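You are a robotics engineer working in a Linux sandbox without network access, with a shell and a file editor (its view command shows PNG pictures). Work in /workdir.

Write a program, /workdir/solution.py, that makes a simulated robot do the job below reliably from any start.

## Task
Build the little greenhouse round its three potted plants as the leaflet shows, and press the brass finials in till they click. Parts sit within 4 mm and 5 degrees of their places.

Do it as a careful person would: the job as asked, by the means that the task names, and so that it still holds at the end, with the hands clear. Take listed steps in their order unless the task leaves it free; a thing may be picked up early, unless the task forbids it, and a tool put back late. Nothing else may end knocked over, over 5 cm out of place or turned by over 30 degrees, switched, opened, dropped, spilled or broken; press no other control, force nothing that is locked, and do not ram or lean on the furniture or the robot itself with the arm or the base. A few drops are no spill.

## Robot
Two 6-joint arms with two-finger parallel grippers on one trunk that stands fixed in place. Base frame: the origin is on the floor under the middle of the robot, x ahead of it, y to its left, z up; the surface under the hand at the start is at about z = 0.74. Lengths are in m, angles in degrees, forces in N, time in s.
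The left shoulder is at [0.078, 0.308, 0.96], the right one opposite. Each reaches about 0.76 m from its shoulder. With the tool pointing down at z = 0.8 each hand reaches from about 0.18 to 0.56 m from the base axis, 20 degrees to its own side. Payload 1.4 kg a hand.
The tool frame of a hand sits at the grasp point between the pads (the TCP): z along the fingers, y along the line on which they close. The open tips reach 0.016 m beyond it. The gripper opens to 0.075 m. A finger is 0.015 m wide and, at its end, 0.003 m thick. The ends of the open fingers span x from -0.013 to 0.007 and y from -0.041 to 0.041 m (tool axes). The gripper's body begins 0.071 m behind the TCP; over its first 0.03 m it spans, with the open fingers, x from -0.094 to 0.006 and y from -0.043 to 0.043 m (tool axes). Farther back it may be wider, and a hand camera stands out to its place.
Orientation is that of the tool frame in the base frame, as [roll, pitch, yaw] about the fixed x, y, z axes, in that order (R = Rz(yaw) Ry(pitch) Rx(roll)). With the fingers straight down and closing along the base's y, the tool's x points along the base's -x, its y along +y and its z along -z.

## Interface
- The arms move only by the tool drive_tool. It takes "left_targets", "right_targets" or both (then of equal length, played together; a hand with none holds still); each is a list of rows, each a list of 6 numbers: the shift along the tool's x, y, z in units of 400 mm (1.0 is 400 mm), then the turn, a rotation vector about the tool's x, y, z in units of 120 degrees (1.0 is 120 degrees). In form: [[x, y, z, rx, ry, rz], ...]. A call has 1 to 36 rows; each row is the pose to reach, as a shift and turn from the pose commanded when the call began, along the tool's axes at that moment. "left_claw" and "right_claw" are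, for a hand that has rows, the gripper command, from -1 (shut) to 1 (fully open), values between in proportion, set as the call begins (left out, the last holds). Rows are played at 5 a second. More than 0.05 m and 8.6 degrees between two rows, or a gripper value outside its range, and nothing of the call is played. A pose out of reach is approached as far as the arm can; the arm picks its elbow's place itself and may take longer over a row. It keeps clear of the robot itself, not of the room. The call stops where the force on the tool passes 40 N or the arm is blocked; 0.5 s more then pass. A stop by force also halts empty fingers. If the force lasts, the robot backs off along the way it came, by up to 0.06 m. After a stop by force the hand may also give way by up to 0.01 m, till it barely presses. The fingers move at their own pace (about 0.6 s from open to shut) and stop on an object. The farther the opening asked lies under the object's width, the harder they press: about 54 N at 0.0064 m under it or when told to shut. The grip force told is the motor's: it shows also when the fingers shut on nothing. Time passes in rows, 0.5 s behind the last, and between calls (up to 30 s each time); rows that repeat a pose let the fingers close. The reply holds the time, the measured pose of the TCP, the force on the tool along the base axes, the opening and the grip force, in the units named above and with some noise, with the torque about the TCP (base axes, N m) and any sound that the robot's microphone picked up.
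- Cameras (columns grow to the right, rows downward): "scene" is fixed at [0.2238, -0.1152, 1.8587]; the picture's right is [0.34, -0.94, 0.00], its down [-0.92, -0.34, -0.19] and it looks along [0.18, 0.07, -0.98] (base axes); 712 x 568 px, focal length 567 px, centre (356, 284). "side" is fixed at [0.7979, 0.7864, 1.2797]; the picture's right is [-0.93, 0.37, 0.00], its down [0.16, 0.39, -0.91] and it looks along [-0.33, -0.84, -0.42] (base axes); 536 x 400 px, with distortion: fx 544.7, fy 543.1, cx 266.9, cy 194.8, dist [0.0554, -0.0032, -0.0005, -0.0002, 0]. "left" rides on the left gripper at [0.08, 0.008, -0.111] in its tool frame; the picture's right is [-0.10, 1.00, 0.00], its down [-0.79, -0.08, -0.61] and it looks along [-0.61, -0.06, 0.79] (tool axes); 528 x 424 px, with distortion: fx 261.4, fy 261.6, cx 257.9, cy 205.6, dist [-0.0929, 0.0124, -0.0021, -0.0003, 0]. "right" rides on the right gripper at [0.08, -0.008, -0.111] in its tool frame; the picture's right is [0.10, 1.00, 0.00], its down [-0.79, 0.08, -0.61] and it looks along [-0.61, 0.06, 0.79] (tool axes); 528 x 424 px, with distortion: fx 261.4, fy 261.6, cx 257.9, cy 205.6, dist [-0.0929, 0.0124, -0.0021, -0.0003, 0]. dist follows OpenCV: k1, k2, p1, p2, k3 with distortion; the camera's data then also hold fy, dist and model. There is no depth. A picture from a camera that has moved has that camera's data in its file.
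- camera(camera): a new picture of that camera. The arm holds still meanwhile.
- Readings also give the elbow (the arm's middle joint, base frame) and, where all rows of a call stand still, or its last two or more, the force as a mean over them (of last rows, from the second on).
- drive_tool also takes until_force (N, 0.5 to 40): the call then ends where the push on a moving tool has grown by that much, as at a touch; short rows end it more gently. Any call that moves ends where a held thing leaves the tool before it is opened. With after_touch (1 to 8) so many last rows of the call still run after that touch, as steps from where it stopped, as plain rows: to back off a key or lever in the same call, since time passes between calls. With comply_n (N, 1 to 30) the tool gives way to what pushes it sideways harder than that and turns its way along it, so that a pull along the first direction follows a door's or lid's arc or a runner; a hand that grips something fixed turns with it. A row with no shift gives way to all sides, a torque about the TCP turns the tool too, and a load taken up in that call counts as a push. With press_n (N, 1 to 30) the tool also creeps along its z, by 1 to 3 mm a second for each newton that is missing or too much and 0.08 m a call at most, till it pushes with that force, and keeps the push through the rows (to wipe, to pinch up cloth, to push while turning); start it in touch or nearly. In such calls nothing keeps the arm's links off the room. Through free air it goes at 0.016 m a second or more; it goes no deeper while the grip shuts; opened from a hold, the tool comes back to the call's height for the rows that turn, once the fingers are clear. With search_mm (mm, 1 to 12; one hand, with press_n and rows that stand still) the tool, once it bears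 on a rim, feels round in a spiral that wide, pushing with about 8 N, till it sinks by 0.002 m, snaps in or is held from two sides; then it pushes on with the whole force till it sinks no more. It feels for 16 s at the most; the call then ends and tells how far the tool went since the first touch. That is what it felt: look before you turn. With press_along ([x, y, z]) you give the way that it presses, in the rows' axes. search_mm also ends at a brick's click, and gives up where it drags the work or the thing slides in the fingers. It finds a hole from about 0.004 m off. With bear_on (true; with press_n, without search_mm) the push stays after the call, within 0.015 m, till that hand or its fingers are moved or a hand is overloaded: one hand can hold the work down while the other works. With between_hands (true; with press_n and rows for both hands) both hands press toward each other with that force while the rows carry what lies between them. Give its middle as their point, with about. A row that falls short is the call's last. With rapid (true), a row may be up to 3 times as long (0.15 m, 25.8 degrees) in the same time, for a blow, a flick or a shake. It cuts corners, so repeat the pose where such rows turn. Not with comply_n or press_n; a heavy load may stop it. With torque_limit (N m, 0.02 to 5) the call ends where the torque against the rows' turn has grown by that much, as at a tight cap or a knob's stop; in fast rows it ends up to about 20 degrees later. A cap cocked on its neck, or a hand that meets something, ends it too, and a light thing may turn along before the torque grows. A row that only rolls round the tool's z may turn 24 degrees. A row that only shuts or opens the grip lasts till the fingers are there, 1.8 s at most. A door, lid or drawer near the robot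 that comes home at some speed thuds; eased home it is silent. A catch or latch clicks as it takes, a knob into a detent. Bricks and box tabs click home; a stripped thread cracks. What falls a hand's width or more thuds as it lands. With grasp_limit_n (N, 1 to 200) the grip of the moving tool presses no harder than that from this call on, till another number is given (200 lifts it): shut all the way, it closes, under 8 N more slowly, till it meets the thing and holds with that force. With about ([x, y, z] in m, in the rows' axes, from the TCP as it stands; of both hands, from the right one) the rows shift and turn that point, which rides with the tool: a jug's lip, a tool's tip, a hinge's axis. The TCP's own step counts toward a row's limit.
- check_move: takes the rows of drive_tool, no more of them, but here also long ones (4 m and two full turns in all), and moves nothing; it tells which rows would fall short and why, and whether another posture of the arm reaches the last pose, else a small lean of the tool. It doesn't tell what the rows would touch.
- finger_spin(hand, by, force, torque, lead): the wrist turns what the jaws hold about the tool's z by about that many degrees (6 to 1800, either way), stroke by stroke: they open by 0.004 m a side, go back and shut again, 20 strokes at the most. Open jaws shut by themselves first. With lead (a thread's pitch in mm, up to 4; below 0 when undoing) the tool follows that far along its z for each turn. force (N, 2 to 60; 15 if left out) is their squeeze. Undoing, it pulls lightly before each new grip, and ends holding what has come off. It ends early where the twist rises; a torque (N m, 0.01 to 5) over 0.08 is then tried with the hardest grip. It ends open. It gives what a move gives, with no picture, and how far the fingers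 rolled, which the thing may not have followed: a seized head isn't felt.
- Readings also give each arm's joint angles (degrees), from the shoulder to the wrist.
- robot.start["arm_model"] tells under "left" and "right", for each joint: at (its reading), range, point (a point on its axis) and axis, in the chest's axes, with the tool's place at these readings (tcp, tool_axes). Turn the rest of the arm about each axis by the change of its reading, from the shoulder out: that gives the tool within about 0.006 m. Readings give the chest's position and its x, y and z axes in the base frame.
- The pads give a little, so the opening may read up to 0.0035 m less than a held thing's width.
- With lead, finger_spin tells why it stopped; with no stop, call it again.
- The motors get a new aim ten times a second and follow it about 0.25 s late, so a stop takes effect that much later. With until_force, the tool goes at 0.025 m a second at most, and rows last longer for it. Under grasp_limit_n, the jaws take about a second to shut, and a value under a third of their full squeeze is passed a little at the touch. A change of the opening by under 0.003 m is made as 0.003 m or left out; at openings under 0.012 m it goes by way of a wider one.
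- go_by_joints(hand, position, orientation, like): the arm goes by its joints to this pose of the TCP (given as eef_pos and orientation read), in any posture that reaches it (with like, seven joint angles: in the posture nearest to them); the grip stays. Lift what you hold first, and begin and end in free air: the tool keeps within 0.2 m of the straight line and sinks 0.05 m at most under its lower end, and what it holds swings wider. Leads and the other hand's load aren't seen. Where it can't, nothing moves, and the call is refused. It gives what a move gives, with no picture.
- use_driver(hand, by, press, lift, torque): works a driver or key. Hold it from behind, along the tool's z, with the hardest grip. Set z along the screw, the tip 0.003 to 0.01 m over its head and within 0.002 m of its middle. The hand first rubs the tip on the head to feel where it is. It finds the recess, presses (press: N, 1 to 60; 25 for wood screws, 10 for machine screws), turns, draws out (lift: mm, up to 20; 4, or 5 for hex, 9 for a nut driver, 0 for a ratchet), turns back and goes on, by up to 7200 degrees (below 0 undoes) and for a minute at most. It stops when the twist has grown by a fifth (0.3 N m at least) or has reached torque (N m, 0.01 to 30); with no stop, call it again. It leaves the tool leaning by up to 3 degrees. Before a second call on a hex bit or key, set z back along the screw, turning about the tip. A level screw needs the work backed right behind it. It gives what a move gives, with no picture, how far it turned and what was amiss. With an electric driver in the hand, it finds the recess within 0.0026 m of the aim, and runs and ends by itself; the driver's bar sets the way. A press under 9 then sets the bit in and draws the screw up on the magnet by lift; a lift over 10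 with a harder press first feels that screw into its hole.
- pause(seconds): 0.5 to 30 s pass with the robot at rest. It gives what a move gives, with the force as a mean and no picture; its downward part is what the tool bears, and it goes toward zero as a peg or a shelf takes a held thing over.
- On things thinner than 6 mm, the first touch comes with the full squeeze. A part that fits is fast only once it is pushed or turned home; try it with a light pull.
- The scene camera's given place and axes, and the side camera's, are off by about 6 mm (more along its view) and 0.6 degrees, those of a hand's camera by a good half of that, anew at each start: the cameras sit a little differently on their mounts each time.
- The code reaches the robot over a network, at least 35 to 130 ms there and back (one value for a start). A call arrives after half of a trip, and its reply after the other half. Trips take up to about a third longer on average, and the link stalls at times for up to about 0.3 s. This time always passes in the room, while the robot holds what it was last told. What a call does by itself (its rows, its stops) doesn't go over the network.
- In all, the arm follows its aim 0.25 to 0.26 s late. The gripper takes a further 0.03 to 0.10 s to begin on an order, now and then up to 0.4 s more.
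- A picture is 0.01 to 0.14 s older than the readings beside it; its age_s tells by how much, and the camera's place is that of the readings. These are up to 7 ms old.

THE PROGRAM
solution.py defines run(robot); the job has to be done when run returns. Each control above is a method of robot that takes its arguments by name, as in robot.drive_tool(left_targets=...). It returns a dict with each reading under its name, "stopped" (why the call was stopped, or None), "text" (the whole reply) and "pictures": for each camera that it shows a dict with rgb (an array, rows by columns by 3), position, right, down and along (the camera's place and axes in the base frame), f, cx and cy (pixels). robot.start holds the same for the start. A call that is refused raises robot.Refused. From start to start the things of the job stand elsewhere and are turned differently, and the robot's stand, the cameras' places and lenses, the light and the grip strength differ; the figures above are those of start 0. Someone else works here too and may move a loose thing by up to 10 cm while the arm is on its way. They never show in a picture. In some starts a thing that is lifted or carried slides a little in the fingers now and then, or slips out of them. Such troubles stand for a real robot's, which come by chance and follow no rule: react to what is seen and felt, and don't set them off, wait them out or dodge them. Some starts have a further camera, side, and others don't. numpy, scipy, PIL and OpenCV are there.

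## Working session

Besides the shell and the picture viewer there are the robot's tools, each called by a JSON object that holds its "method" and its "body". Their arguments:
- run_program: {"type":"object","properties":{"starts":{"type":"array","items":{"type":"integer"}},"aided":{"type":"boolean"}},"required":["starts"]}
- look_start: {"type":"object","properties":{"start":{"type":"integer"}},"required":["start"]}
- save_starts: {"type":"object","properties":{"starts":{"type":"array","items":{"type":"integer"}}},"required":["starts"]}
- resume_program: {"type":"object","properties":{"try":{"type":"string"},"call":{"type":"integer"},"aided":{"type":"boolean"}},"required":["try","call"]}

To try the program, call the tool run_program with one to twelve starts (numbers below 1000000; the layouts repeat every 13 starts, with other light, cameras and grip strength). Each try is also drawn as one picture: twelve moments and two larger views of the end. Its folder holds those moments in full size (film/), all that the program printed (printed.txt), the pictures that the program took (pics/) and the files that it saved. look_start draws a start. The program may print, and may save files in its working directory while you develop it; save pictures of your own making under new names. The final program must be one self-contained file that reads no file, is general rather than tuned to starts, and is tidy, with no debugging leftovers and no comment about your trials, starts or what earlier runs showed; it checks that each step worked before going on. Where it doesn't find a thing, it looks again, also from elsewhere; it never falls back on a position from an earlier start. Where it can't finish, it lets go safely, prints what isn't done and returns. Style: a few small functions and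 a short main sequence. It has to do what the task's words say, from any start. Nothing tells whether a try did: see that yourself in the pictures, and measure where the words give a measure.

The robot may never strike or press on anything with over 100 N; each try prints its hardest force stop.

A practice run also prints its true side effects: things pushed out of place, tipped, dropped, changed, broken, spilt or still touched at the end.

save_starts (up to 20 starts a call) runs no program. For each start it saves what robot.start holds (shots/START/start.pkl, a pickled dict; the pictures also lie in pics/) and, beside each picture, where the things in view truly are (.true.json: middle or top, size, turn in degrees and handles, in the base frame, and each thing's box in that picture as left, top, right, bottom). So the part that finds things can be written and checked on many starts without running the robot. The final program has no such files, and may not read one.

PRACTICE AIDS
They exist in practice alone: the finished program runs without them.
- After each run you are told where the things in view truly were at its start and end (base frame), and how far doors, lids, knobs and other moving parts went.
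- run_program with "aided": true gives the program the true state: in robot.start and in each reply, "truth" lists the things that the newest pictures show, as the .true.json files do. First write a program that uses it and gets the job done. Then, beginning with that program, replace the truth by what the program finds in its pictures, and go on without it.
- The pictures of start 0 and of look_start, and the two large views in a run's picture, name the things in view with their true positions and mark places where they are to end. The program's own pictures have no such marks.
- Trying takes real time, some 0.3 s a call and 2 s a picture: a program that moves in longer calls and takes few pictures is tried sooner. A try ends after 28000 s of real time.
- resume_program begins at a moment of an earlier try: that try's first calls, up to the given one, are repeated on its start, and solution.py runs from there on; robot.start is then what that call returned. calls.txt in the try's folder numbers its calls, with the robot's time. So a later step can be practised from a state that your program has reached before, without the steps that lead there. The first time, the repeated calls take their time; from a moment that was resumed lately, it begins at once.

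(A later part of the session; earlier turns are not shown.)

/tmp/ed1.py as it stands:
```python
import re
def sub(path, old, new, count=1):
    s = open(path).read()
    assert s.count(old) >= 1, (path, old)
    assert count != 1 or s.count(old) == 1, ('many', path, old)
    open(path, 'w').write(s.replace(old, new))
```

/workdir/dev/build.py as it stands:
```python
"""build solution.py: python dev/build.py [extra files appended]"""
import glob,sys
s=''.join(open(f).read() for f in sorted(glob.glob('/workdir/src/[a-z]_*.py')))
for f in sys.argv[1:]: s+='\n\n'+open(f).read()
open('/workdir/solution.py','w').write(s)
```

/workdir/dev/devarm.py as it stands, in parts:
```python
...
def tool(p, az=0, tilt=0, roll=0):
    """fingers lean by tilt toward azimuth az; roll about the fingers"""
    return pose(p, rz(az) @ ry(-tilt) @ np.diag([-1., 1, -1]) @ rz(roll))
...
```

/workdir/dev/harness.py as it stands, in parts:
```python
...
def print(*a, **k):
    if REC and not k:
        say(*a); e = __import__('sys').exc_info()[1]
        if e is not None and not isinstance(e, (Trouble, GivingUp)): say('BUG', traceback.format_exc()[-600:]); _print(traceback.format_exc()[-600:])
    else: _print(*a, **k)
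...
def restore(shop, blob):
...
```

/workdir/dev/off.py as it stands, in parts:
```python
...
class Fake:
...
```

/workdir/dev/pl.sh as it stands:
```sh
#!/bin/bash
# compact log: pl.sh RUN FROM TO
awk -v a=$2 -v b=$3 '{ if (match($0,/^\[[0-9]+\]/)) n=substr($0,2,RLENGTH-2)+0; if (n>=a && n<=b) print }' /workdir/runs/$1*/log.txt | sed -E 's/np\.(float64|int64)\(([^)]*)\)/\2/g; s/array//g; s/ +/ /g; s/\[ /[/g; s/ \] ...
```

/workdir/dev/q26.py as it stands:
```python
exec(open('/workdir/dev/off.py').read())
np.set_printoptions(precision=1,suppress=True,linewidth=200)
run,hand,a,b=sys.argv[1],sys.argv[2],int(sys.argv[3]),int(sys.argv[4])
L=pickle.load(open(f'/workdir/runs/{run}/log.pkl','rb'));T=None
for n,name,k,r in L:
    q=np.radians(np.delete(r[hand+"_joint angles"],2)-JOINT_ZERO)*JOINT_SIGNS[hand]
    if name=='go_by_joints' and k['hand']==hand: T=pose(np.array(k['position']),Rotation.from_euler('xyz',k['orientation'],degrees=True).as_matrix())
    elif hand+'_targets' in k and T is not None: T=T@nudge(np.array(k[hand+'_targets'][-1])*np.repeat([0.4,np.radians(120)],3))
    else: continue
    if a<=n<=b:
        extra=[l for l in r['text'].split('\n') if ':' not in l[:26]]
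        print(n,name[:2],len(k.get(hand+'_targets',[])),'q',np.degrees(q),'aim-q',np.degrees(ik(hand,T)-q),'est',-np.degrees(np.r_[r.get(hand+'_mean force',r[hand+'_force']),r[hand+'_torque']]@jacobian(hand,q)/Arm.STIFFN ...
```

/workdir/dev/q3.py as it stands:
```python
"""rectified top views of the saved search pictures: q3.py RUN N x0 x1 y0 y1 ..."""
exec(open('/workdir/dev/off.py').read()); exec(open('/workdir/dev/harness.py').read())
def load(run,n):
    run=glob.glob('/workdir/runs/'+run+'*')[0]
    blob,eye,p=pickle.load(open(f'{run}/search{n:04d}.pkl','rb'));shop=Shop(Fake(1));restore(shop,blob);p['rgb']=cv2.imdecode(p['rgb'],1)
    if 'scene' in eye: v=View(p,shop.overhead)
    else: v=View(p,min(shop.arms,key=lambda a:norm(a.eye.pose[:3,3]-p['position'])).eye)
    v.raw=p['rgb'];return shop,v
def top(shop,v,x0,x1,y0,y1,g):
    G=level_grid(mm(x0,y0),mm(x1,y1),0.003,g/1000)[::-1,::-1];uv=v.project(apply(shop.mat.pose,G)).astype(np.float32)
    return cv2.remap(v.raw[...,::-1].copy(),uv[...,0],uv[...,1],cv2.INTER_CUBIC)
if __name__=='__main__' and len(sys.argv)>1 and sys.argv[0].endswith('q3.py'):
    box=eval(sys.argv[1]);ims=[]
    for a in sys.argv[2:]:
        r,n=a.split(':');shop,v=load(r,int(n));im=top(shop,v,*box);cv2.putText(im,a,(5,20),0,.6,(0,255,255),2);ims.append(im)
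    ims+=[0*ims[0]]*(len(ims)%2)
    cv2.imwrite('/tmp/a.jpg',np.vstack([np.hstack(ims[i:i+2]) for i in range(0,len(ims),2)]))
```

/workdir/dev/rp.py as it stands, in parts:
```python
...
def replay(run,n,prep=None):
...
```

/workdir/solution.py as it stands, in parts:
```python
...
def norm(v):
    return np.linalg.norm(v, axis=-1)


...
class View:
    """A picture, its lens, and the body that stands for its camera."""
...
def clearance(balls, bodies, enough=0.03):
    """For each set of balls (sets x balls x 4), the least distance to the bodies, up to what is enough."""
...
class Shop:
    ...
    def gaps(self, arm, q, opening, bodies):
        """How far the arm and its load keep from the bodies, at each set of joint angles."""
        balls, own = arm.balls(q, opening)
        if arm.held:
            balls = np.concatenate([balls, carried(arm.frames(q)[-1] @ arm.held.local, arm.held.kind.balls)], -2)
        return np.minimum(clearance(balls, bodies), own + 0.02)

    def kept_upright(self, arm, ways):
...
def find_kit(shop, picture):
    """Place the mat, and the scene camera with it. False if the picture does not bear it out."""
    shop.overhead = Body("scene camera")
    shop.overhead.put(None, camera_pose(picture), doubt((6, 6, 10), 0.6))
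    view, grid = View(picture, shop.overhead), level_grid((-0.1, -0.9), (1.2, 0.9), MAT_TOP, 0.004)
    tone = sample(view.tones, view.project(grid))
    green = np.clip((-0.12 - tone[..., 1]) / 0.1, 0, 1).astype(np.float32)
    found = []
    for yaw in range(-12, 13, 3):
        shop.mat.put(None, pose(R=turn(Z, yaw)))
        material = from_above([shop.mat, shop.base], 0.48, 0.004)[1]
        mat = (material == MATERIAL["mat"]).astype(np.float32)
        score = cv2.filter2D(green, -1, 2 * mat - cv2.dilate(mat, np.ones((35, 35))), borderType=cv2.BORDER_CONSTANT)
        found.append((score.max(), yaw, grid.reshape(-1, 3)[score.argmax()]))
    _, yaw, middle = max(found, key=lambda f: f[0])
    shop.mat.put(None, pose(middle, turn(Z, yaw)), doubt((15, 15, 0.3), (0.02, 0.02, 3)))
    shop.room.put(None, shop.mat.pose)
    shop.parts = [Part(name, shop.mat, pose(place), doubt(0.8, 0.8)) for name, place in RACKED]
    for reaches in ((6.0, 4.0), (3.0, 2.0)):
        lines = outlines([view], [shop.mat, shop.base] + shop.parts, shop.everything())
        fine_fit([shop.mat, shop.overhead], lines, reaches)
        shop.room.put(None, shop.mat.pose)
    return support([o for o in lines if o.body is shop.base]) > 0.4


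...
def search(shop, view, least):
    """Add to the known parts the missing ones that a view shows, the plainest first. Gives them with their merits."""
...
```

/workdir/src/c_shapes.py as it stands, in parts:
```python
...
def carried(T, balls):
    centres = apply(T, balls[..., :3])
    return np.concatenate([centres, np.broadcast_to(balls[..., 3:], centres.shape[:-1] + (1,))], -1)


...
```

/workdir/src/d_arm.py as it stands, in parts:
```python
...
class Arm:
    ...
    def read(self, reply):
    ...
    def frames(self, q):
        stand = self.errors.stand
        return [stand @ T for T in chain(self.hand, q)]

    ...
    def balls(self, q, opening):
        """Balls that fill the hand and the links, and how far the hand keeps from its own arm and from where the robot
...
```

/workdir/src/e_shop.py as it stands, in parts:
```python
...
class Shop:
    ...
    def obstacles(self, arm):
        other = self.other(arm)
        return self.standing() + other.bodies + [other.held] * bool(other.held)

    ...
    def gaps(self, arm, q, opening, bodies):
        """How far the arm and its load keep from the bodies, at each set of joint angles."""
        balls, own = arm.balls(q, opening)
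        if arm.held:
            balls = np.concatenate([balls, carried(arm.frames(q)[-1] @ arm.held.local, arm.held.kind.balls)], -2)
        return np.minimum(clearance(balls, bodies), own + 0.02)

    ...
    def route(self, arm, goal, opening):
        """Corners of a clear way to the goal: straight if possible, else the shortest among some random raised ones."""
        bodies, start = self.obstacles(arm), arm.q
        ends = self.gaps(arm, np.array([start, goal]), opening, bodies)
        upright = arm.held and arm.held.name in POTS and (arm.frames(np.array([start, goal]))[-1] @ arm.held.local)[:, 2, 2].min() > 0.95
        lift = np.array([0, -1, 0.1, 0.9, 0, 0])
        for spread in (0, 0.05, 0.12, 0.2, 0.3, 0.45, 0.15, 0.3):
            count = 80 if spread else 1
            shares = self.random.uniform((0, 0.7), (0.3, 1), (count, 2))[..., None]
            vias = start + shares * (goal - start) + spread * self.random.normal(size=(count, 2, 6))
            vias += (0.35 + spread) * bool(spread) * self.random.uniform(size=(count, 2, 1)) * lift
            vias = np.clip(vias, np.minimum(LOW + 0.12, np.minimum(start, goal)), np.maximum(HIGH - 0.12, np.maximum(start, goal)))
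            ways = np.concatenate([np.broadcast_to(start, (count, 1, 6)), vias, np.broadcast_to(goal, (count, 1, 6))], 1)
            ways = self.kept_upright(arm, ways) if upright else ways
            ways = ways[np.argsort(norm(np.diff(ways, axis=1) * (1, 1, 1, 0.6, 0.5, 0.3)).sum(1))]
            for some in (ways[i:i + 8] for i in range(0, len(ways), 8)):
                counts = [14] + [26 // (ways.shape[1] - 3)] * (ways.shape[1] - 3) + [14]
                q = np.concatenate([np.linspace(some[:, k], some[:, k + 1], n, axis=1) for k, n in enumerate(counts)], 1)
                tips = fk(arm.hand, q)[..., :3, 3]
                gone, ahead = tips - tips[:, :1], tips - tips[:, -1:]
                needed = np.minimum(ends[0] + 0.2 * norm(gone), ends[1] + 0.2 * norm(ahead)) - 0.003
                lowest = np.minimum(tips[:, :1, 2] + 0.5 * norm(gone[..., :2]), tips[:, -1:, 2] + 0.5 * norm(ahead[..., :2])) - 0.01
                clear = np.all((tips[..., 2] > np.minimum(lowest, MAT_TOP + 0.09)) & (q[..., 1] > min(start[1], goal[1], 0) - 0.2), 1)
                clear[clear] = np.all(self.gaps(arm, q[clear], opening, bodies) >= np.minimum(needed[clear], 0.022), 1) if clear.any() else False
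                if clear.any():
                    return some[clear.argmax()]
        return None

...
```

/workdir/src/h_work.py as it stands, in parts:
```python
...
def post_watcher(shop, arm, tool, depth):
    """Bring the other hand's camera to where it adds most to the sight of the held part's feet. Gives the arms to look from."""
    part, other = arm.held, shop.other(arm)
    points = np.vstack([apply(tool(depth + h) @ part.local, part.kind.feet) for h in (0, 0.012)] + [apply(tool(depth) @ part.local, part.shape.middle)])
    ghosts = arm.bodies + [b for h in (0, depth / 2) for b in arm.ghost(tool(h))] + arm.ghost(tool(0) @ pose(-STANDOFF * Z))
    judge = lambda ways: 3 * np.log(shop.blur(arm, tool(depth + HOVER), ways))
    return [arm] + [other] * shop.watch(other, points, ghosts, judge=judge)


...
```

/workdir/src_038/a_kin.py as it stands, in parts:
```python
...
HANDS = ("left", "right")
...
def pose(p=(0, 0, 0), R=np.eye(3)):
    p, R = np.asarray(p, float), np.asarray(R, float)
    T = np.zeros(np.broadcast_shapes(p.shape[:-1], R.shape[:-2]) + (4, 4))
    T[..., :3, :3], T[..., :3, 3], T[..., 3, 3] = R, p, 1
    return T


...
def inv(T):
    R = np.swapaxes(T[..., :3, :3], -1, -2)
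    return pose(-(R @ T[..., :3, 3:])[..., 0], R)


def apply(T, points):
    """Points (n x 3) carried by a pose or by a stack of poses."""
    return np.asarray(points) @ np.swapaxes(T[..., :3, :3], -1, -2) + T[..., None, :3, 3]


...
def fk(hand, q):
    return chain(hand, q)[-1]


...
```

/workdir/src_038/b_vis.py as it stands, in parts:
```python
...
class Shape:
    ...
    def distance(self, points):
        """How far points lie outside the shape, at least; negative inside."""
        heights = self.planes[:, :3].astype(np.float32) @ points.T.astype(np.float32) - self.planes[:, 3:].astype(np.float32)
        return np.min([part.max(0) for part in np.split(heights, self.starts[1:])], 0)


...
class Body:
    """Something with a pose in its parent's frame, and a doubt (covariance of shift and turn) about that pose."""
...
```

View /tmp/a.jpg

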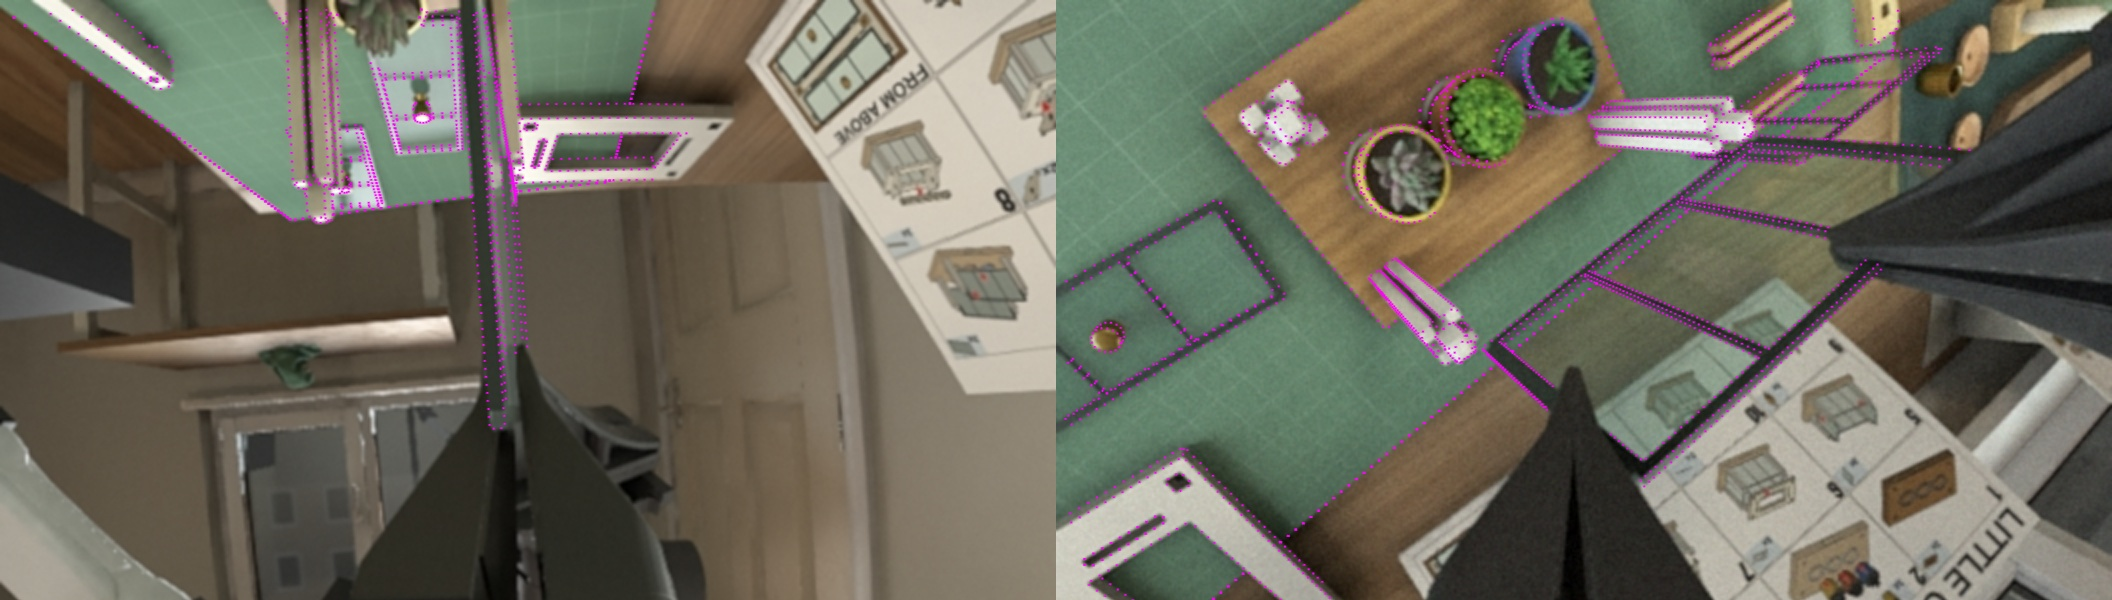

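```bash
cd /workdir; cat > /tmp/e5.py <<'EOF'
exec(open('/tmp/ed1.py').read())
C,D,E,F,G,H,I=(f'src/{n}.py' for n in 'c_shapes d_arm e_shop f_plan g_find h_work i_main'.split())
sub(H,'''    judge = lambda ways''','''    ghosts += [Body("load", part.shape, None, tool(h) @ part.local) for h in (depth / 2, depth + 0.02)]
    judge = lambda ways''')
EOF
python /tmp/e5.py; sh dev/pl.sh 038_start23 1222 1275 | grep -v blur | cut -c1-135;  sh dev/pl.sh 038_start23 1462 1480 | grep -v blur | cut -c1-135; sh dev/pl.sh 038_start41 1305 1345 | grep -v blur | cut -c1-135; sh dev/pl.sh 038_start38 160 170 | cut -c1-135
```

```text
[1227] stock ri 0.97 ro 0.98 ro 0.98 fi 0.42 fi 0.81
[1227] pick cost 3.5
[1227] take ('ridge', 'right', 'at', ([-80.8, -380.4, 1.]), 'tilt', 45.0, 'w', 12.0, ([0 , 6.4, 17.4]))
[1230] look r [0.9 3.2 0.7] ridge 0.99 [0.1 -0.1 0.3 0 0 0.1]
[1232] look r [0.3 0.1 0.5] ridge 0.96 [-0.2 0 -0.1 -0.1 0.1 0]
[1234] look r [0.7 0.1 0.8] ridge 0.81 [0 0 -0.1 -0.1 0 0]
[1236] look r [-0.7 1.4 -0.6] ridge 0.85 [-0.1 -0.1 -0.1 -0.1 0.1 0]
[1236] settle True 0 [4.6 -2.5 2.6] [-0.2 -0.7 -0.1] n 0.9 bend 122
[1238] settle True 1 [-0.4 0.9 -1.] [0.1 -0.2 -0.1] n 0.7 bend 121
[1239] grip 200 op 11.0 [-0.5 0.6 -0.4 0.1 0.2 0.1] q [-15. 29. 45. -23. 22. -23.]
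[1240] set_in_place ('right', 'opening', 11.0, 'tilt', 45.0, 'drop', 0.0)
[1246] look r [0 -1. -0.7] l [-0.2 -0.1 0.5] ridge 0.81 [0.1 -3.7 0.2 -1.3 0 -0.3]
[1252] settle True 6 [-0.1 -0.1 -2.6] [0.8 -0.5 -0.3] n 0.9 bend 29
[1254] look r [-0.1 0.1 0.7] l [-0.1 0 0.1] ridge 0.75 [0 0 0 0 -0.2 -0.1]
[1255] dip 15.9 [-0.2 -0.1 -15.] F [-1.8 -0.5 -0.4]
[1255] sink True 0 [[0.7, -0.1, 0.8], [-0.2, -0.2, -1.4]] F [-1.8 -0.5 -0.4]
[1259] push 2.5 [-0.7 0.8 -0.5 0.1 0.2 0.1] F [2. 0.9 7.1] op 11.0
[1261] push 5.0 [0.2 -1.1 -2.3 -0.2 0 -0.1] F [0.2 1. 10] op 11.0
[1265] push 2.5 [-1. 0.3 -1.7 0.2 0.4 0.1] F [3.3 -0.6 6.5] op 11.0
[1267] push 5.0 [-0.1 -1. -1.5 -0.3 0.1 -0.1] F [-2.2 -0.9 8.6] op 11.0
[1268] sink False 13 [[1.0, -5.7, -2.1], [0.4, -5.9, 1.6]] F [0.8 0.6 5.]
[1271] look r [1.2 -1. 0.7] l [-0.2 -0.2 0.1] ridge 0.74 [-0.2 0 0.6 -0.4 -0.1 -0.1]
[1273] grip 200 op 11.0 [-0.1 -0.1 -0.1 0 0 0] q [29. 49. -46. 69. 42. -64.]
[1273] A setback: the ridge does not go in.
[1273] set_in_place ('right', 'opening', 11.0, 'tilt', 43.0, 'drop', 0.0)
[1463] look l [1. 1.6 -3.1] roof 0.89 [-0.2 0 0.2 0.1 -0.3 0.1]
[1465] look l [-0.6 -0.1 -0.5] roof 0.88 [-0.2 0 -0.1 0 0 0]
[1467] look l [0.3 0 0.2] roof 0.86 [0 0 0.1 0 0 0]
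[1467] settle True 0 [-0.2 -0.7 0.7] [-0.1 0 -0.2] n 0.2 bend 77
[1470] settle True 2 [-1. -0.1 -0.9] [0.2 -0.7 0.3] n 0.8 bend 77
[1471] grip 200 op 11.2 [-0.2 -0.2 0 0 0 -0.1] q [-67. 52. 1. -6. 31. -30]
[1472] set_in_place ('left', 'opening', 11.2, 'tilt', 28.0, 'drop', 0.0)
[1473] REPLY drive_tool stopped in row 22 (left hand): the arm was blocked; the commanded pose is now the measured one None
[1475] A setback: no clear way for the left arm.
[1475] set_in_place ('left', 'opening', 11.5, 'tilt', 28.0, 'drop', 0.0)
[1305] settle True 4 [-0.1 -0.1 -2.3] [0.7 -0.4 0.2] n 0.8 bend 136
[1307] look r [-0.2 0.2 -0.5] l [-0.1 -0.1 0.1] finial 0.66 [0.1 0 0 -0.1 0.3 0]
[1308] dip 14.1 [-0.2 0 -13.9] F [-1.1 -0.6 0.3]
[1308] sink True 0 [[0.7, -0.3, 0.1]] F [-1.1 -0.6 0.3]
[1308] sink True 0 [[0.7, -0.3, -0.9]] F [-1.1 -0.6 0.3]
[1311] look r [0 0 0.1] l [-0.1 0 0] finial 0.54 [0.4 0 -0.2 0 0.1 0]
[1315] look r [0.1 0.3 0.3] l [-0.1 -0.1 -0.1] finial 0.77 [-0.2 0.1 1.6 0.1 -0.2 0]
[1315] clinch (([-1.1, -74.7, 174.7]),)
[1318] look r [0.9 -0.9 1.1] ridge 0.60 [0 0 0 0.1 -0.1 0]
[1320] look r [-0.5 1.1 -0.1] ridge 0.65 [0 0 0.1 0 -0.1 0]
[1322] look r [0 0 0.4] ridge 0.74 [0 0 -0.1 0 -0.1 0]
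[1322] settle True 0 [-0.9 0.3 -1.8] [0.1 0.1 0.2] n 0.4 bend 127
[1324] settle True 1 [-0.2 0.2 1.6] [-0.1 -0.5 0.2] n 0.9 bend 127
[1326] grip 30 op 44.4 [0.1 0.4 1.4 0.1 -0.3 0.2] q [-8. 21. 51. -53. 51. 75.]
[1327] grip 200 op 44.0 [0.1 0.1 0.1 0 0 0] q [-8. 21. 51. -53. 51. 75.]
[1328] push 5 [0 -0.3 -1. 0 0.2 -0.2] F [-0.6 0.9 8.3] op 44.2
[1332] look r [-0.1 0.5 0.7] finial 0.64 [-0.1 -0.3 0 0 0 0]
[1332] A setback: the finial has not clicked.
[1332] clinch (([-1. , -75.1, 174.8]),)
[1335] look r [1.3 -0.4 2.5] ridge 0.42 [0 0 -0.1 0.1 0 0]
[1337] look r [0 0 -0.2] ridge 0.55 [0 0 0 0.1 0 0]
[1339] look r [0.2 -0.1 0.2] ridge 0.45 [0.8 0 0 0 0 -0.5]
[1339] settle True 0 [0 -0.6 0.7] [-0.2 -0.3 -0.8] n 0.2 bend 141
[1340] settle True 0 [0.2 -0.2 0] [-0.2 0.1 -0.1] n 0.2 bend 141
[1342] REPLY drive_tool None snap
[1342] grip 30 op 44.4 [0.6 0.1 0.9 0 -0.3 0] q [0 20 65. -73. 51. -99.]
[1343] push 5 [-0.1 -0.5 -2.1 0.1 0.5 -0.2] F [0.1 -0.7 7.2] op 44.4
[160] look r [2. -0.5 -0.3] yellow 0.93 [0.2 0 0 0 0.1 0]
[162] look r [0 -0.3 -0.5] yellow 0.92 [0.1 0.1 0 -0.1 0.1 0]
[164] look r [0.5 -0.2 -0.1] yellow 0.92 [-0.1 0 0.1 -0.1 0 0.1]
[164] settle True 0 [-1.4 1.6 -0.9] [-0.1 0 0.2] n 0.5 bend 62
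[165] settle True 0 [0.6 -0.7 0.1] [-0.1 0 0.1] n 0.8 bend 62
[166] grip 200 op 40.2 [0.3 -0.1 -0.1 0 -0.1 0] q [58. 61. -14. 70 -26. -41.]
[167] set_in_place ('right', 'opening', 40.2, 'tilt', 37.0, 'drop', 0.0)
[168] A setback: no clear way for the right arm.
[168] set_in_place ('right', 'opening', 40.2, 'tilt', 37.0, 'drop', 0.0)
```

```bash
cd /workdir; cat dev/q18.py | head -30; python dev/q26.py 038_start23 left 1471 1478 | cut -c1-150;  python dev/q26.py 038_start23 right 1451 1474 | cut -c1-60 | tail -2; python - <<'EOF'
import pickle
L=pickle.load(open('/workdir/runs/038_start23/log.pkl','rb'))
for n,name,k,r in L:
    if n==1473: print(len(k['left_targets']),r['text'][:900])
EOF
```

```text
exec(open('/workdir/dev/rp.py').read().split("if __name__=='__main__':\n    run=")[0])
run=glob.glob('/workdir/runs/'+sys.argv[1]+'*')[0];n0,a,b=map(int,sys.argv[2:5]);hand=sys.argv[5]
shop,views,part=replay(run,n0);arm=shop.arms[HANDS.index(hand)]
L=pickle.load(open(run+'/log.pkl','rb'))
for n,name,args,rep in L:
    if a<=n<=b and name!='camera':
        arm.read(rep);T=inv(shop.base.pose)@arm.body.pose
        balls,own=arm.balls(arm.q[None],arm.opening);best=[]
        for p in shop.parts:
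            d=p.shape.distance(apply(inv(p.pose),balls[0,:,:3]))-balls[0,:,3];best.append((round(d.min()*1000,1),p.name,int(d.argmin())))
        print(n,name[:5],len(args.get(hand+'_targets',[])),(T[:3,3]*1000).round(),'z',T[:3,2].round(2),'x',T[:3,0].round(2),'eye',(apply(T,mm(86,0,-119))[0]*1000).round(),[(float(x),y,z) for x,y,z in sorted(best)[:2]],arm.force)
1471 dr 2 q [-66.8  51.8   0.1  -9.6  30.  -28.4] aim-q [-0.3  0.  -0.1 -0.2  0.2 -0.1] est [-0.2 -0.  -0.2 -1.  -0.8 -0.3]
1472 dr 9 q [-66.3  46.2  -1.2  -1.4  30.  -28.6] aim-q [ 0.2 -2.3 -1.1  0.6  0.2  0.3] est [ 0.2 -1.1 -0.8 -2.6  0.8  0.3]
1473 dr 22 q [-20.   26.3 -45.2  -4.6   8.3  -1.1] aim-q [ 0.5 -1.2 -2.9 -0.9 -1.   0.7] est [-0.   0.2  0.1  0.3 -0.3  0.1]
1474 go 0 q [-20.   26.3 -45.2  -4.6   8.3  -1.1] aim-q [ 0. -0. -0. -0.  0.  0.] est [ 0.2 -0.  -0.  -0.2  0.5  0.2]
1475 go 0 q [-20.1  26.3 -45.2  -4.6   8.3  -1.1] aim-q [ 0.1  0.  -0.  -0.  -0.  -0. ] est [0.1 0.2 0.1 0.6 0.1 0.1]
1476 dr 19 q [-25.5  41.4 -33.5  51.9 -10.8 -14.3] aim-q [-0.5  1.1  1.2  0.7 -0.9 -0.7] est [-0.2  0.5  0.5  2.  -0.5 -0.1]
1477 go 0 q [-25.4  41.3 -33.2  51.9 -10.7 -14.2] aim-q [-0.1  0.1 -0.3  0.  -0.1 -0.1] est [-0.1 -0.6 -0.5 -1.6 -0.4  0.1]
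1456 dr 27 q [-54.6   1.2  -5.5  74.   -1.7  -0.9] aim-q [-0
1457 go 0 q [-54.5   1.2  -5.5  74.   -1.8  -0.8] aim-q [-0.
22 time: 2256.3
left_eef_pos: [0.6181, 0.1217, 1.3881]
left_orientation: [-10.7, 66.2, -22.6]
left_force: [-0.5, 0.2, 0.0]
left_torque: [-0.04, -0.01, 0.02]
left_opening: 0.0115
left_grasp_force: 55.4
left_joint angles: [20.0, 26.3, 0.0, 44.8, -4.6, 98.3, 1.1]
left_elbow: [0.1891, 0.2531, 1.197]
right_eef_pos: [0.2337, -0.5534, 1.0618]
right_orientation: [-177.9, 20.3, 126.3]
right_force: [-1.0, -0.8, -0.2]
right_torque: [-0.02, -0.04, 0.0]
right_opening: 0.0232
right_grasp_force: 0.0
right_joint angles: [-54.5, 1.2, 0.0, 84.5, 74.0, 91.8, -0.8]
right_elbow: [0.075, -0.321, 1.2241]
left joints allow a turn about the tool's z of: [110.0, -110.0]
chest position: [-0.0, 0.0, 0.9599]
chest axes: [[1.0, 0.0, 0.0], [0.0, 1.0, 0.0], [0.0, 0.0, 1.0]]
stops so far: 1
stopped in row 22 (left hand): the arm was blocked; the commanded pose is now the measured one
```

```bash
cd /workdir; cat > dev/q27.py <<'EOF'
"""why tame routes fail: q27.py RUN looknr fromcall tocall hand"""
exec(open('/workdir/dev/rp.py').read().split("if __name__=='__main__':\n    run=")[0])
run=glob.glob('/workdir/runs/'+sys.argv[1]+'*')[0];n0,a,b=map(int,sys.argv[2:5]);hand=sys.argv[5]
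shop=Shop(Fake(1));restore(shop,pickle.load(open(f'{run}/look{n0:04d}.pkl','rb'))[0]);arm=shop.arms[HANDS.index(hand)]
L={n:r for n,_,_,r in pickle.load(open(run+'/log.pkl','rb'))}
arm.read(L[b]);goal=arm.q.copy()
for x in shop.arms: x.read(L[a])
print('start',np.degrees(arm.q),arm.body.pose[:3,3]*1000,'goal',np.degrees(goal),arm.frames(goal)[-1][:3,3]*1000)
B=shop.obstacles(arm)
for lift in (0,.3,.6):
  l=lift*np.array([0,-1,.1,.9,0,0]);q=np.vstack([np.linspace(arm.q,arm.q+l,4),np.linspace(arm.q+l,goal+l,8),np.linspace(goal+l,goal,4)])
  print(lift,'own',(arm.balls(q,arm.opening)[1]*1000).round(),'\n gaps',(shop.gaps(arm,q,arm.opening,B)*1000).round(),'\n z',(fk(hand,q)[:,2,3]*1000).round())
for k in range(5):
    t=time.time();c=shop.route(arm,goal,arm.opening);print(None if c is None else np.degrees(c[1:-1]).round().tolist(),'%.1fs'%(time.time()-t))
EOF
ls runs/038_start23/look14[78]*.pkl; python dev/q27.py 038_start23 $(ls runs/038_start23/look14[78]*.pkl | head -1 | grep -oE '[0-9]{4}\.' | tr -d . | sed 's/^0*//') 1472 1477 left;  ls runs/038_start38/look01[67]*.pkl; python dev/q26.py 038_start38 right 166 172 | cut -c1-60
```

```text
runs/038_start23/look1481.pkl
runs/038_start23/look1487.pkl
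start [-66.1  46.2  -0.6   2.1  30.9 -30. ] [ 348.6 -174.7  814.3] goal [-25.2  41.2 -32.4  55.2  -9.7 -15.6] [510.2  46.8 949.7]
0 own [23. 23. 23. 23. 23. 79. 79. 79. 79. 79. 79. 79. 79. 79. 79. 79.] 
 gaps [ 20.  20.  20.  20.  20.  19.  -6.  -3. -13.  -9.  -6.   4.   4.   4.   4.   4.] 
 z [816. 816. 816. 816. 816. 829. 844. 861. 880. 902. 925. 950. 950. 950. 950. 950.]
0.3 own [23. 19. 14. 36. 36. 36. 79. 79. 79. 79. 79. 79. 79. 79. 79. 79.] 
 gaps [20. 12. 16. 30. 30. 21. 30. 30. 19. 18. 30. 30. 30. 29. 14.  4.] 
 z [ 816.  854.  890.  926.  926.  940.  956.  974.  993. 1014. 1035. 1058. 1058. 1025.  988.  950.]
0.6 own [23. 14. 36. 36. 36. 36. 36. 36. 36. 36. 36. 36. 36. 79. 79. 79.] 
 gaps [20. 16. 23. 30. 30. 30. 30. 30. 30. 30. 30. 30. 30. 30. 29.  4.] 
 z [ 816.  890.  959. 1020. 1020. 1034. 1050. 1066. 1083. 1101. 1120. 1139. 1139. 1089. 1025.  950.]
[[-62.0, 49.0, -26.0, -17.0, 53.0, 16.0], [-33.0, 12.0, -39.0, 49.0, -24.0, -28.0]] 0.6s
[[-50.0, 31.0, -13.0, -0.0, 23.0, -32.0], [-10.0, 25.0, -24.0, 64.0, -20.0, -14.0]] 0.4s
[[-48.0, 31.0, -30.0, 18.0, 5.0, -20.0], [-15.0, -1.0, -17.0, 81.0, 10.0, -33.0]] 0.9s
[[-58.0, 40.0, -15.0, 8.0, 23.0, -46.0], [-32.0, 17.0, -53.0, 74.0, -12.0, 18.0]] 0.5s
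[[-32.0, -5.0, -57.0, 41.0, 48.0, -19.0], [15.0, 14.0, -22.0, 81.0, -4.0, 26.0]] 0.8s
runs/038_start38/look0160.pkl
runs/038_start38/look0162.pkl
runs/038_start38/look0164.pkl
runs/038_start38/look0176.pkl
166 dr 2 q [ 58.5  60.6 -13.5  68.8 -24.6 -39.5] aim-q [-0.4
167 dr 9 q [ 58.5  54.6 -13.9  75.2 -24.1 -39.6] aim-q [-0. 
168 dr 7 q [ 59.6  53.5 -19.3  82.2 -23.3 -38.3] aim-q [ 0.5
169 dr 28 q [12.5 27.3 27.6 65.6 20.  30.1] aim-q [-0.1 -1.5
170 go 0 q [12.6 27.3 27.7 65.5 20.  30.3] aim-q [-0.1  0.  
171 dr 27 q [ 10.8  61.3 -33.1  53.1  37.4 105.3] aim-q [ 0.
172 go 0 q [ 10.7  61.3 -33.2  53.3  37.4 105.2] aim-q [ 0.1
```

```bash
cd /workdir; cat > /tmp/e6.py <<'EOF'
exec(open('/tmp/ed1.py').read())
C,D,E,F,G,H,I=(f'src/{n}.py' for n in 'c_shapes d_arm e_shop f_plan g_find h_work i_main'.split())
sub(E,'for spread in (0, 0.05, 0.12, 0.2, 0.3, 0.45, 0.15, 0.3):','for spread in (0, 0.05, 0.12, 0.2, 0.12, 0.2, 0.3, 0.2, 0.3, 0.45, 0.45):')
sub(E,'''                clear[clear] = np.all(self.gaps''','''                clear &= tips[..., 2].max(1) < tips[:, (0, -1), 2].max(1, initial=1.0) + 0.2
                clear[clear] = np.all(self.gaps''')
EOF
python /tmp/e6.py; python dev/q27.py 038_start23 1481 1472 1477 left | tail -5; (python dev/q2.py "(0,19)" "(.32,)" 0 1 2 3 4 5 6 > /tmp/p1.txt 2>&1 &  python dev/q2.py "(0,19)" "(.32,)" 7 8 9 10 11 12 > /tmp/p2.txt 2>&1; wait); cat /tmp/p1.txt /tmp/p2.txt | sed -E 's/ \[[^]]*\]//g'
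```

```text
[[-53.0, 40.0, -36.0, 6.0, 41.0, -3.0], [-5.0, 20.0, -30.0, 78.0, -60.0, -11.0]] 1.0s
[[-48.0, 25.0, -20.0, 16.0, 17.0, -21.0], [-23.0, 46.0, -42.0, 49.0, -1.0, -31.0]] 0.8s
[[-57.0, 45.0, -17.0, -18.0, 20.0, -43.0], [-39.0, 23.0, -42.0, 46.0, 6.0, -18.0]] 0.5s
None 1.4s
[[-53.0, 38.0, -23.0, 3.0, 33.0, -33.0], [-22.0, 36.0, -33.0, 53.0, -2.0, -13.0]] 0.6s
L0 0.56,-0.115 p0.32 sw11 po1.5r po4.0l po1.3l po0.7l wi5.2l wi2.4l na0.5r na1.8r ea1.6r ga0.5r ga0.7r ri1.0r fi5.8r fi3.8l ro2.2r ro0.6r (62s)
L1 0.46,-0.015 p0.32 sw3 po2.9l po0.9l po0.6l po0.7l wi2.9l wi1.1l na4.4l na0.5l ea1.7r ga0.9r ga0.5l ri1.0r fi5.3l fi8.9lP ro5.4rP ro0.6r (65s)
L2 0.51,-0.115 p0.32 sw7 po2.1r po3.4l po1.2l po0.7l wi5.1l wi2.1l na0.6r na1.8r ea1.3r ga0.5r ga0.9r ri0.7r fi5.0l fi3.5l ro1.9r ro0.6r (70s)
L3 0.56,0.035 p0.32 sw11 po2.0l po0.9l po0.7l po0.7l wi2.3l wi1.1l na4.4l na0.5l ea2.1r ga1.4r ga0.5l ri2.4r fi10.0lP fi7.7lP ro3.1l ro0.7r (53s)
L4 0.46,-0.065 p0.32 sw3 po5.0l po1.5l po0.8l po0.7l wi3.8l wi1.4l na2.7r na0.7l ea1.7r ga0.6r ga0.7l ri0.7r fi3.3r ro2.0r ro0.6r (53s)
L5 0.51,-0.015 p0.32 sw7 po3.5l po1.0l po0.7l po0.7l wi3.1l wi1.3l na5.8l na0.7l ea1.8r ga0.9r ga0.5l ri1.2r fi7.4l fi19.7rP ro5.8lP ro0.6r (47s)
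L6 0.56,-0.015 p0.32 sw11 po3.7l po1.2l po0.8l po0.7l wi3.1l wi1.3l na7.0r na0.7l ea1.9r ga0.7r ga0.5l ri1.8r fi5.5r fi3.5l ro2.9r ro0.6r (16s)
L7 0.56,-0.065 p0.32 sw11 po3.9r po1.9l po1.0l po0.7l wi4.0l wi1.8l na1.6r na1.4l ea1.7r ga0.5r ga0.8l ri1.1r fi5.0r fi6.9l ro2.5r ro0.9r (63s)
L8 0.51,-0.065 p0.32 sw7 po5.2r po1.5l po0.8l po0.7l wi3.8l wi1.5l na2.6r na1.1l ea1.8r ga0.5r ga0.7l ri0.9r fi8.6lP fi9.7rP ro2.4r ro0.6r (69s)
L9 0.46,0.035 p0.32 sw3 po1.3l po0.7l po0.6l po0.6l wi2.0l wi0.9l na1.9l na0.5l ea1.9r ga0.9l ga0.5l ri1.5r fi5.2l fi8.9lP ro2.2l ro0.7r (61s)
L10 0.56,0.035 p0.32 sw11 po2.0l po0.9l po0.7l po0.7l wi2.3l wi1.1l na4.4l na0.5l ea2.2r ga1.4r ga0.5l ri3.2r fi3.3r fi9.1r ro2.7l ro0.7r (49s)
L11 0.51,0.035 p0.32 sw7 po1.6l po0.8l po0.6l po0.7l wi2.1l wi1.0l na3.2l na0.5l ea2.1r ga1.0l ga0.5l ri2.9r fi3.5l fi14.9rP ro2.5l ro0.7r (47s)
L12 0.56,-0.015 p0.32 sw11 po3.7l po1.2l po0.8l po0.7l wi3.1l wi1.3l na7.0r na0.7l ea1.9r ga0.7r ga0.5l ri1.5r fi5.3r fi9.9lP ro2.9r ro0.6r (56s)
```

```bash
cd /workdir; cat >> dev/q27.py <<'EOF'
l=.3*np.array([0,-1,.1,.9,0,0]);q=np.vstack([np.linspace(arm.q,arm.q+l,4),np.linspace(arm.q+l,goal+l,8)])
for x in q:
    balls=np.concatenate([arm.balls(x[None],arm.opening)[0],carried(arm.frames(x[None])[-1]@arm.held.local,arm.held.kind.balls)],-2)[0]
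    d=[(b.shape.distance(apply(inv(b.pose),balls[:,:3]))-balls[:,3],b.name) for b in B];e,n=min(d,key=lambda z:z[0].min());print(n,int(e.argmin()),round(e.min()*1000),end='; ')
EOF
python dev/q27.py 038_start23 1481 1472 1477 left | tail -1
```

```text
trunk 98 20; trunk 98 12; trunk 98 16; trunk 99 34; trunk 99 34; gable 106 21; gable 111 31; finial 110 29; finial 114 19; finial 116 18; finial 118 38; finial 114 63; 
```

```bash
cd /workdir; cat > /tmp/e7.py <<'EOF'
exec(open('/tmp/ed1.py').read())
C,D,E,F,G,H,I=(f'src/{n}.py' for n in 'c_shapes d_arm e_shop f_plan g_find h_work i_main'.split())
sub(E,'''        return np.minimum(clearance(balls, bodies), own + 0.02)
''','''        own = np.minimum(own + 0.02, clearance(balls, [self.trunk]) + 0.01)
        return np.minimum(clearance(balls, [body for body in bodies if body is not self.trunk]), own)
''')
EOF
python /tmp/e7.py; python dev/q27.py 038_start23 1481 1472 1477 left | tail -6 | head -5; grep -n "shop.gaps\|self.gaps" src/*.py | cut -c1-170; python dev/build.py dev/harness.py; python -m pyflakes solution.py 2>/dev/null | head; python - <<'EOF'
import sys
sys.argv=['x']
exec(open('/workdir/dev/rp.py').read().split("if __name__=='__main__':\n    run=")[0])
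run='/workdir/runs/038_start23'
for n in (149,167,1305,1315): shop,views,part=replay(run,n)
for f in ('038_start23/search0175','038_start23/search0008','038_start38/search0008','037_start25/search0043','037_start25/search0173'):
    blob,eye,p=pickle.load(open(f'/workdir/runs/{f}.pkl','rb'));shop=Shop(Fake(1));restore(shop,blob);p['rgb']=cv2.imdecode(p['rgb'],1)
    v=View(p,shop.overhead if eye=='scene camera' else min(shop.arms,key=lambda a:norm(a.eye.pose[:3,3]-p['position'])).eye)
    t=time.time();print(f,eye,[(p.name,round(float(m),2),(p.local[:3,3]*1000).round().tolist()) for m,p in search(shop,v,.1)],round(time.time()-t,1))
EOF
```

```text
[[-60.0, 22.0, -13.0, 34.0, 23.0, -22.0], [-27.0, 25.0, -38.0, 48.0, -3.0, -15.0]] 0.4s
[[-61.0, 29.0, -7.0, 27.0, 20.0, -25.0], [-24.0, 17.0, -33.0, 70.0, -9.0, -16.0]] 0.2s
[[-56.0, 36.0, -22.0, 11.0, 32.0, -22.0], [-26.0, 30.0, -26.0, 40.0, -8.0, -20.0]] 0.3s
[[-58.0, 27.0, -30.0, 30.0, 31.0, -36.0], [-18.0, 26.0, -33.0, 58.0, -9.0, 3.0]] 0.5s
[[-61.0, 26.0, -5.0, 29.0, 22.0, -41.0], [-26.0, 23.0, -36.0, 65.0, -7.0, -22.0]] 0.4s
src/e_shop.py:240:        ends = self.gaps(arm, np.array([start, goal]), opening, bodies)
src/e_shop.py:261:                clear[clear] = np.all(self.gaps(arm, q[clear], opening, bodies) >= np.minimum(needed[clear], 0.022), 1) if clear.any() else False
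src/e_shop.py:271:        gaps = self.gaps(arm, q, arm.opening, self.obstacles(arm))
src/e_shop.py:279:        if movable and self.gaps(arm, goal[None], width, other.bodies)[0] < 0.025:
src/e_shop.py:281:        if self.gaps(arm, arm.q[None], width, self.obstacles(arm))[0] < 0.008:
src/h_work.py:83:    gaps = np.where(arm.room(starts) > 2, shop.gaps(arm, starts, opening, shop.standing()), -1)
src/h_work.py:225:    easy = (arm.room(q) > 2) & (shop.gaps(arm, q, arm.opening, shop.standing()) > 0.01)
src/h_work.py:291:        gaps = shop.gaps(arm, q[:2], arm.opening, shop.standing()), shop.gaps(other, q[2:], 0.03, shop.standing())
src/h_work.py:292:        if np.min(gaps) > 0.025 and shop.gaps(other, q[2:], 0.03, arm.ghost(meetings[i])).min() > 0.008:
149 finial 0.52 [(np.float64(0.48), 44)] [  -4.    -3.5   34.2 -164.    -0.2    0.4] 0.5s
167 finial 0.50 [(np.float64(0.48), 33)] [-0.   0.4  0.1 -2.  -0.  -0. ] 0.2s
1305 finial 0.52 [(np.float64(0.66), 52)] [ -0.   -4.   24.3 178.   -0.    0.1] 0.6s
1315 finial 0.65 [(np.float64(0.82), 24)] [ 0.4  0.  -0.7  0.   0.   0. ] 0.4s
038_start23/search0175 scene camera [('finial', 0.3, [-262.0, 366.0, -3.0])] 0.9
038_start23/search0008 scene camera [('eaves', 0.84, [65.0, -255.0, 0.0]), ('ridge', 0.76, [-83.0, -381.0, 0.0]), ('roof', 0.68, [-38.0, -259.0, 0.0]), ('roof', 0.68, [-153.0, -192.0, 0.0]), ('yellow', 0.7, [-120.0, -35.0, 0.0]), ('blue', 0.54, [-128.0, 99.0, 0.0]), ('red', 0.43, [-211.0, 187.0, 0.0]), ('finial', 0.43, [-134.0, 392.0, 6.0]), ('finial', 0.31, [-261.0, 365.0, -3.0])] 9.7
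038_start38/search0008 scene camera [('eaves', 0.64, [61.0, -217.0, 0.0]), ('ridge', 0.73, [-131.0, -366.0, 0.0]), ('roof', 0.61, [-77.0, -230.0, 0.0]), ('roof', 0.49, [-160.0, -225.0, 0.0]), ('red', 0.55, [-147.0, 112.0, 0.0]), ('blue', 0.52, [-145.0, -95.0, 0.0]), ('yellow', 0.39, [-234.0, -54.0, -9.0]), ('finial', 0.41, [-81.0, 344.0, 6.0]), ('finial', 0.2, [-218.0, 170.0, -3.0])] 9.7
037_start25/search0043 eye [('finial', 0.23, [-226.0, 203.0, -3.0])] 0.9
037_start25/search0173 eye [] 1.0
```

```bash
cd /workdir; rm -rf src_039; cp -r src src_039; cat dev/cfg.json
```

```text
{}
```

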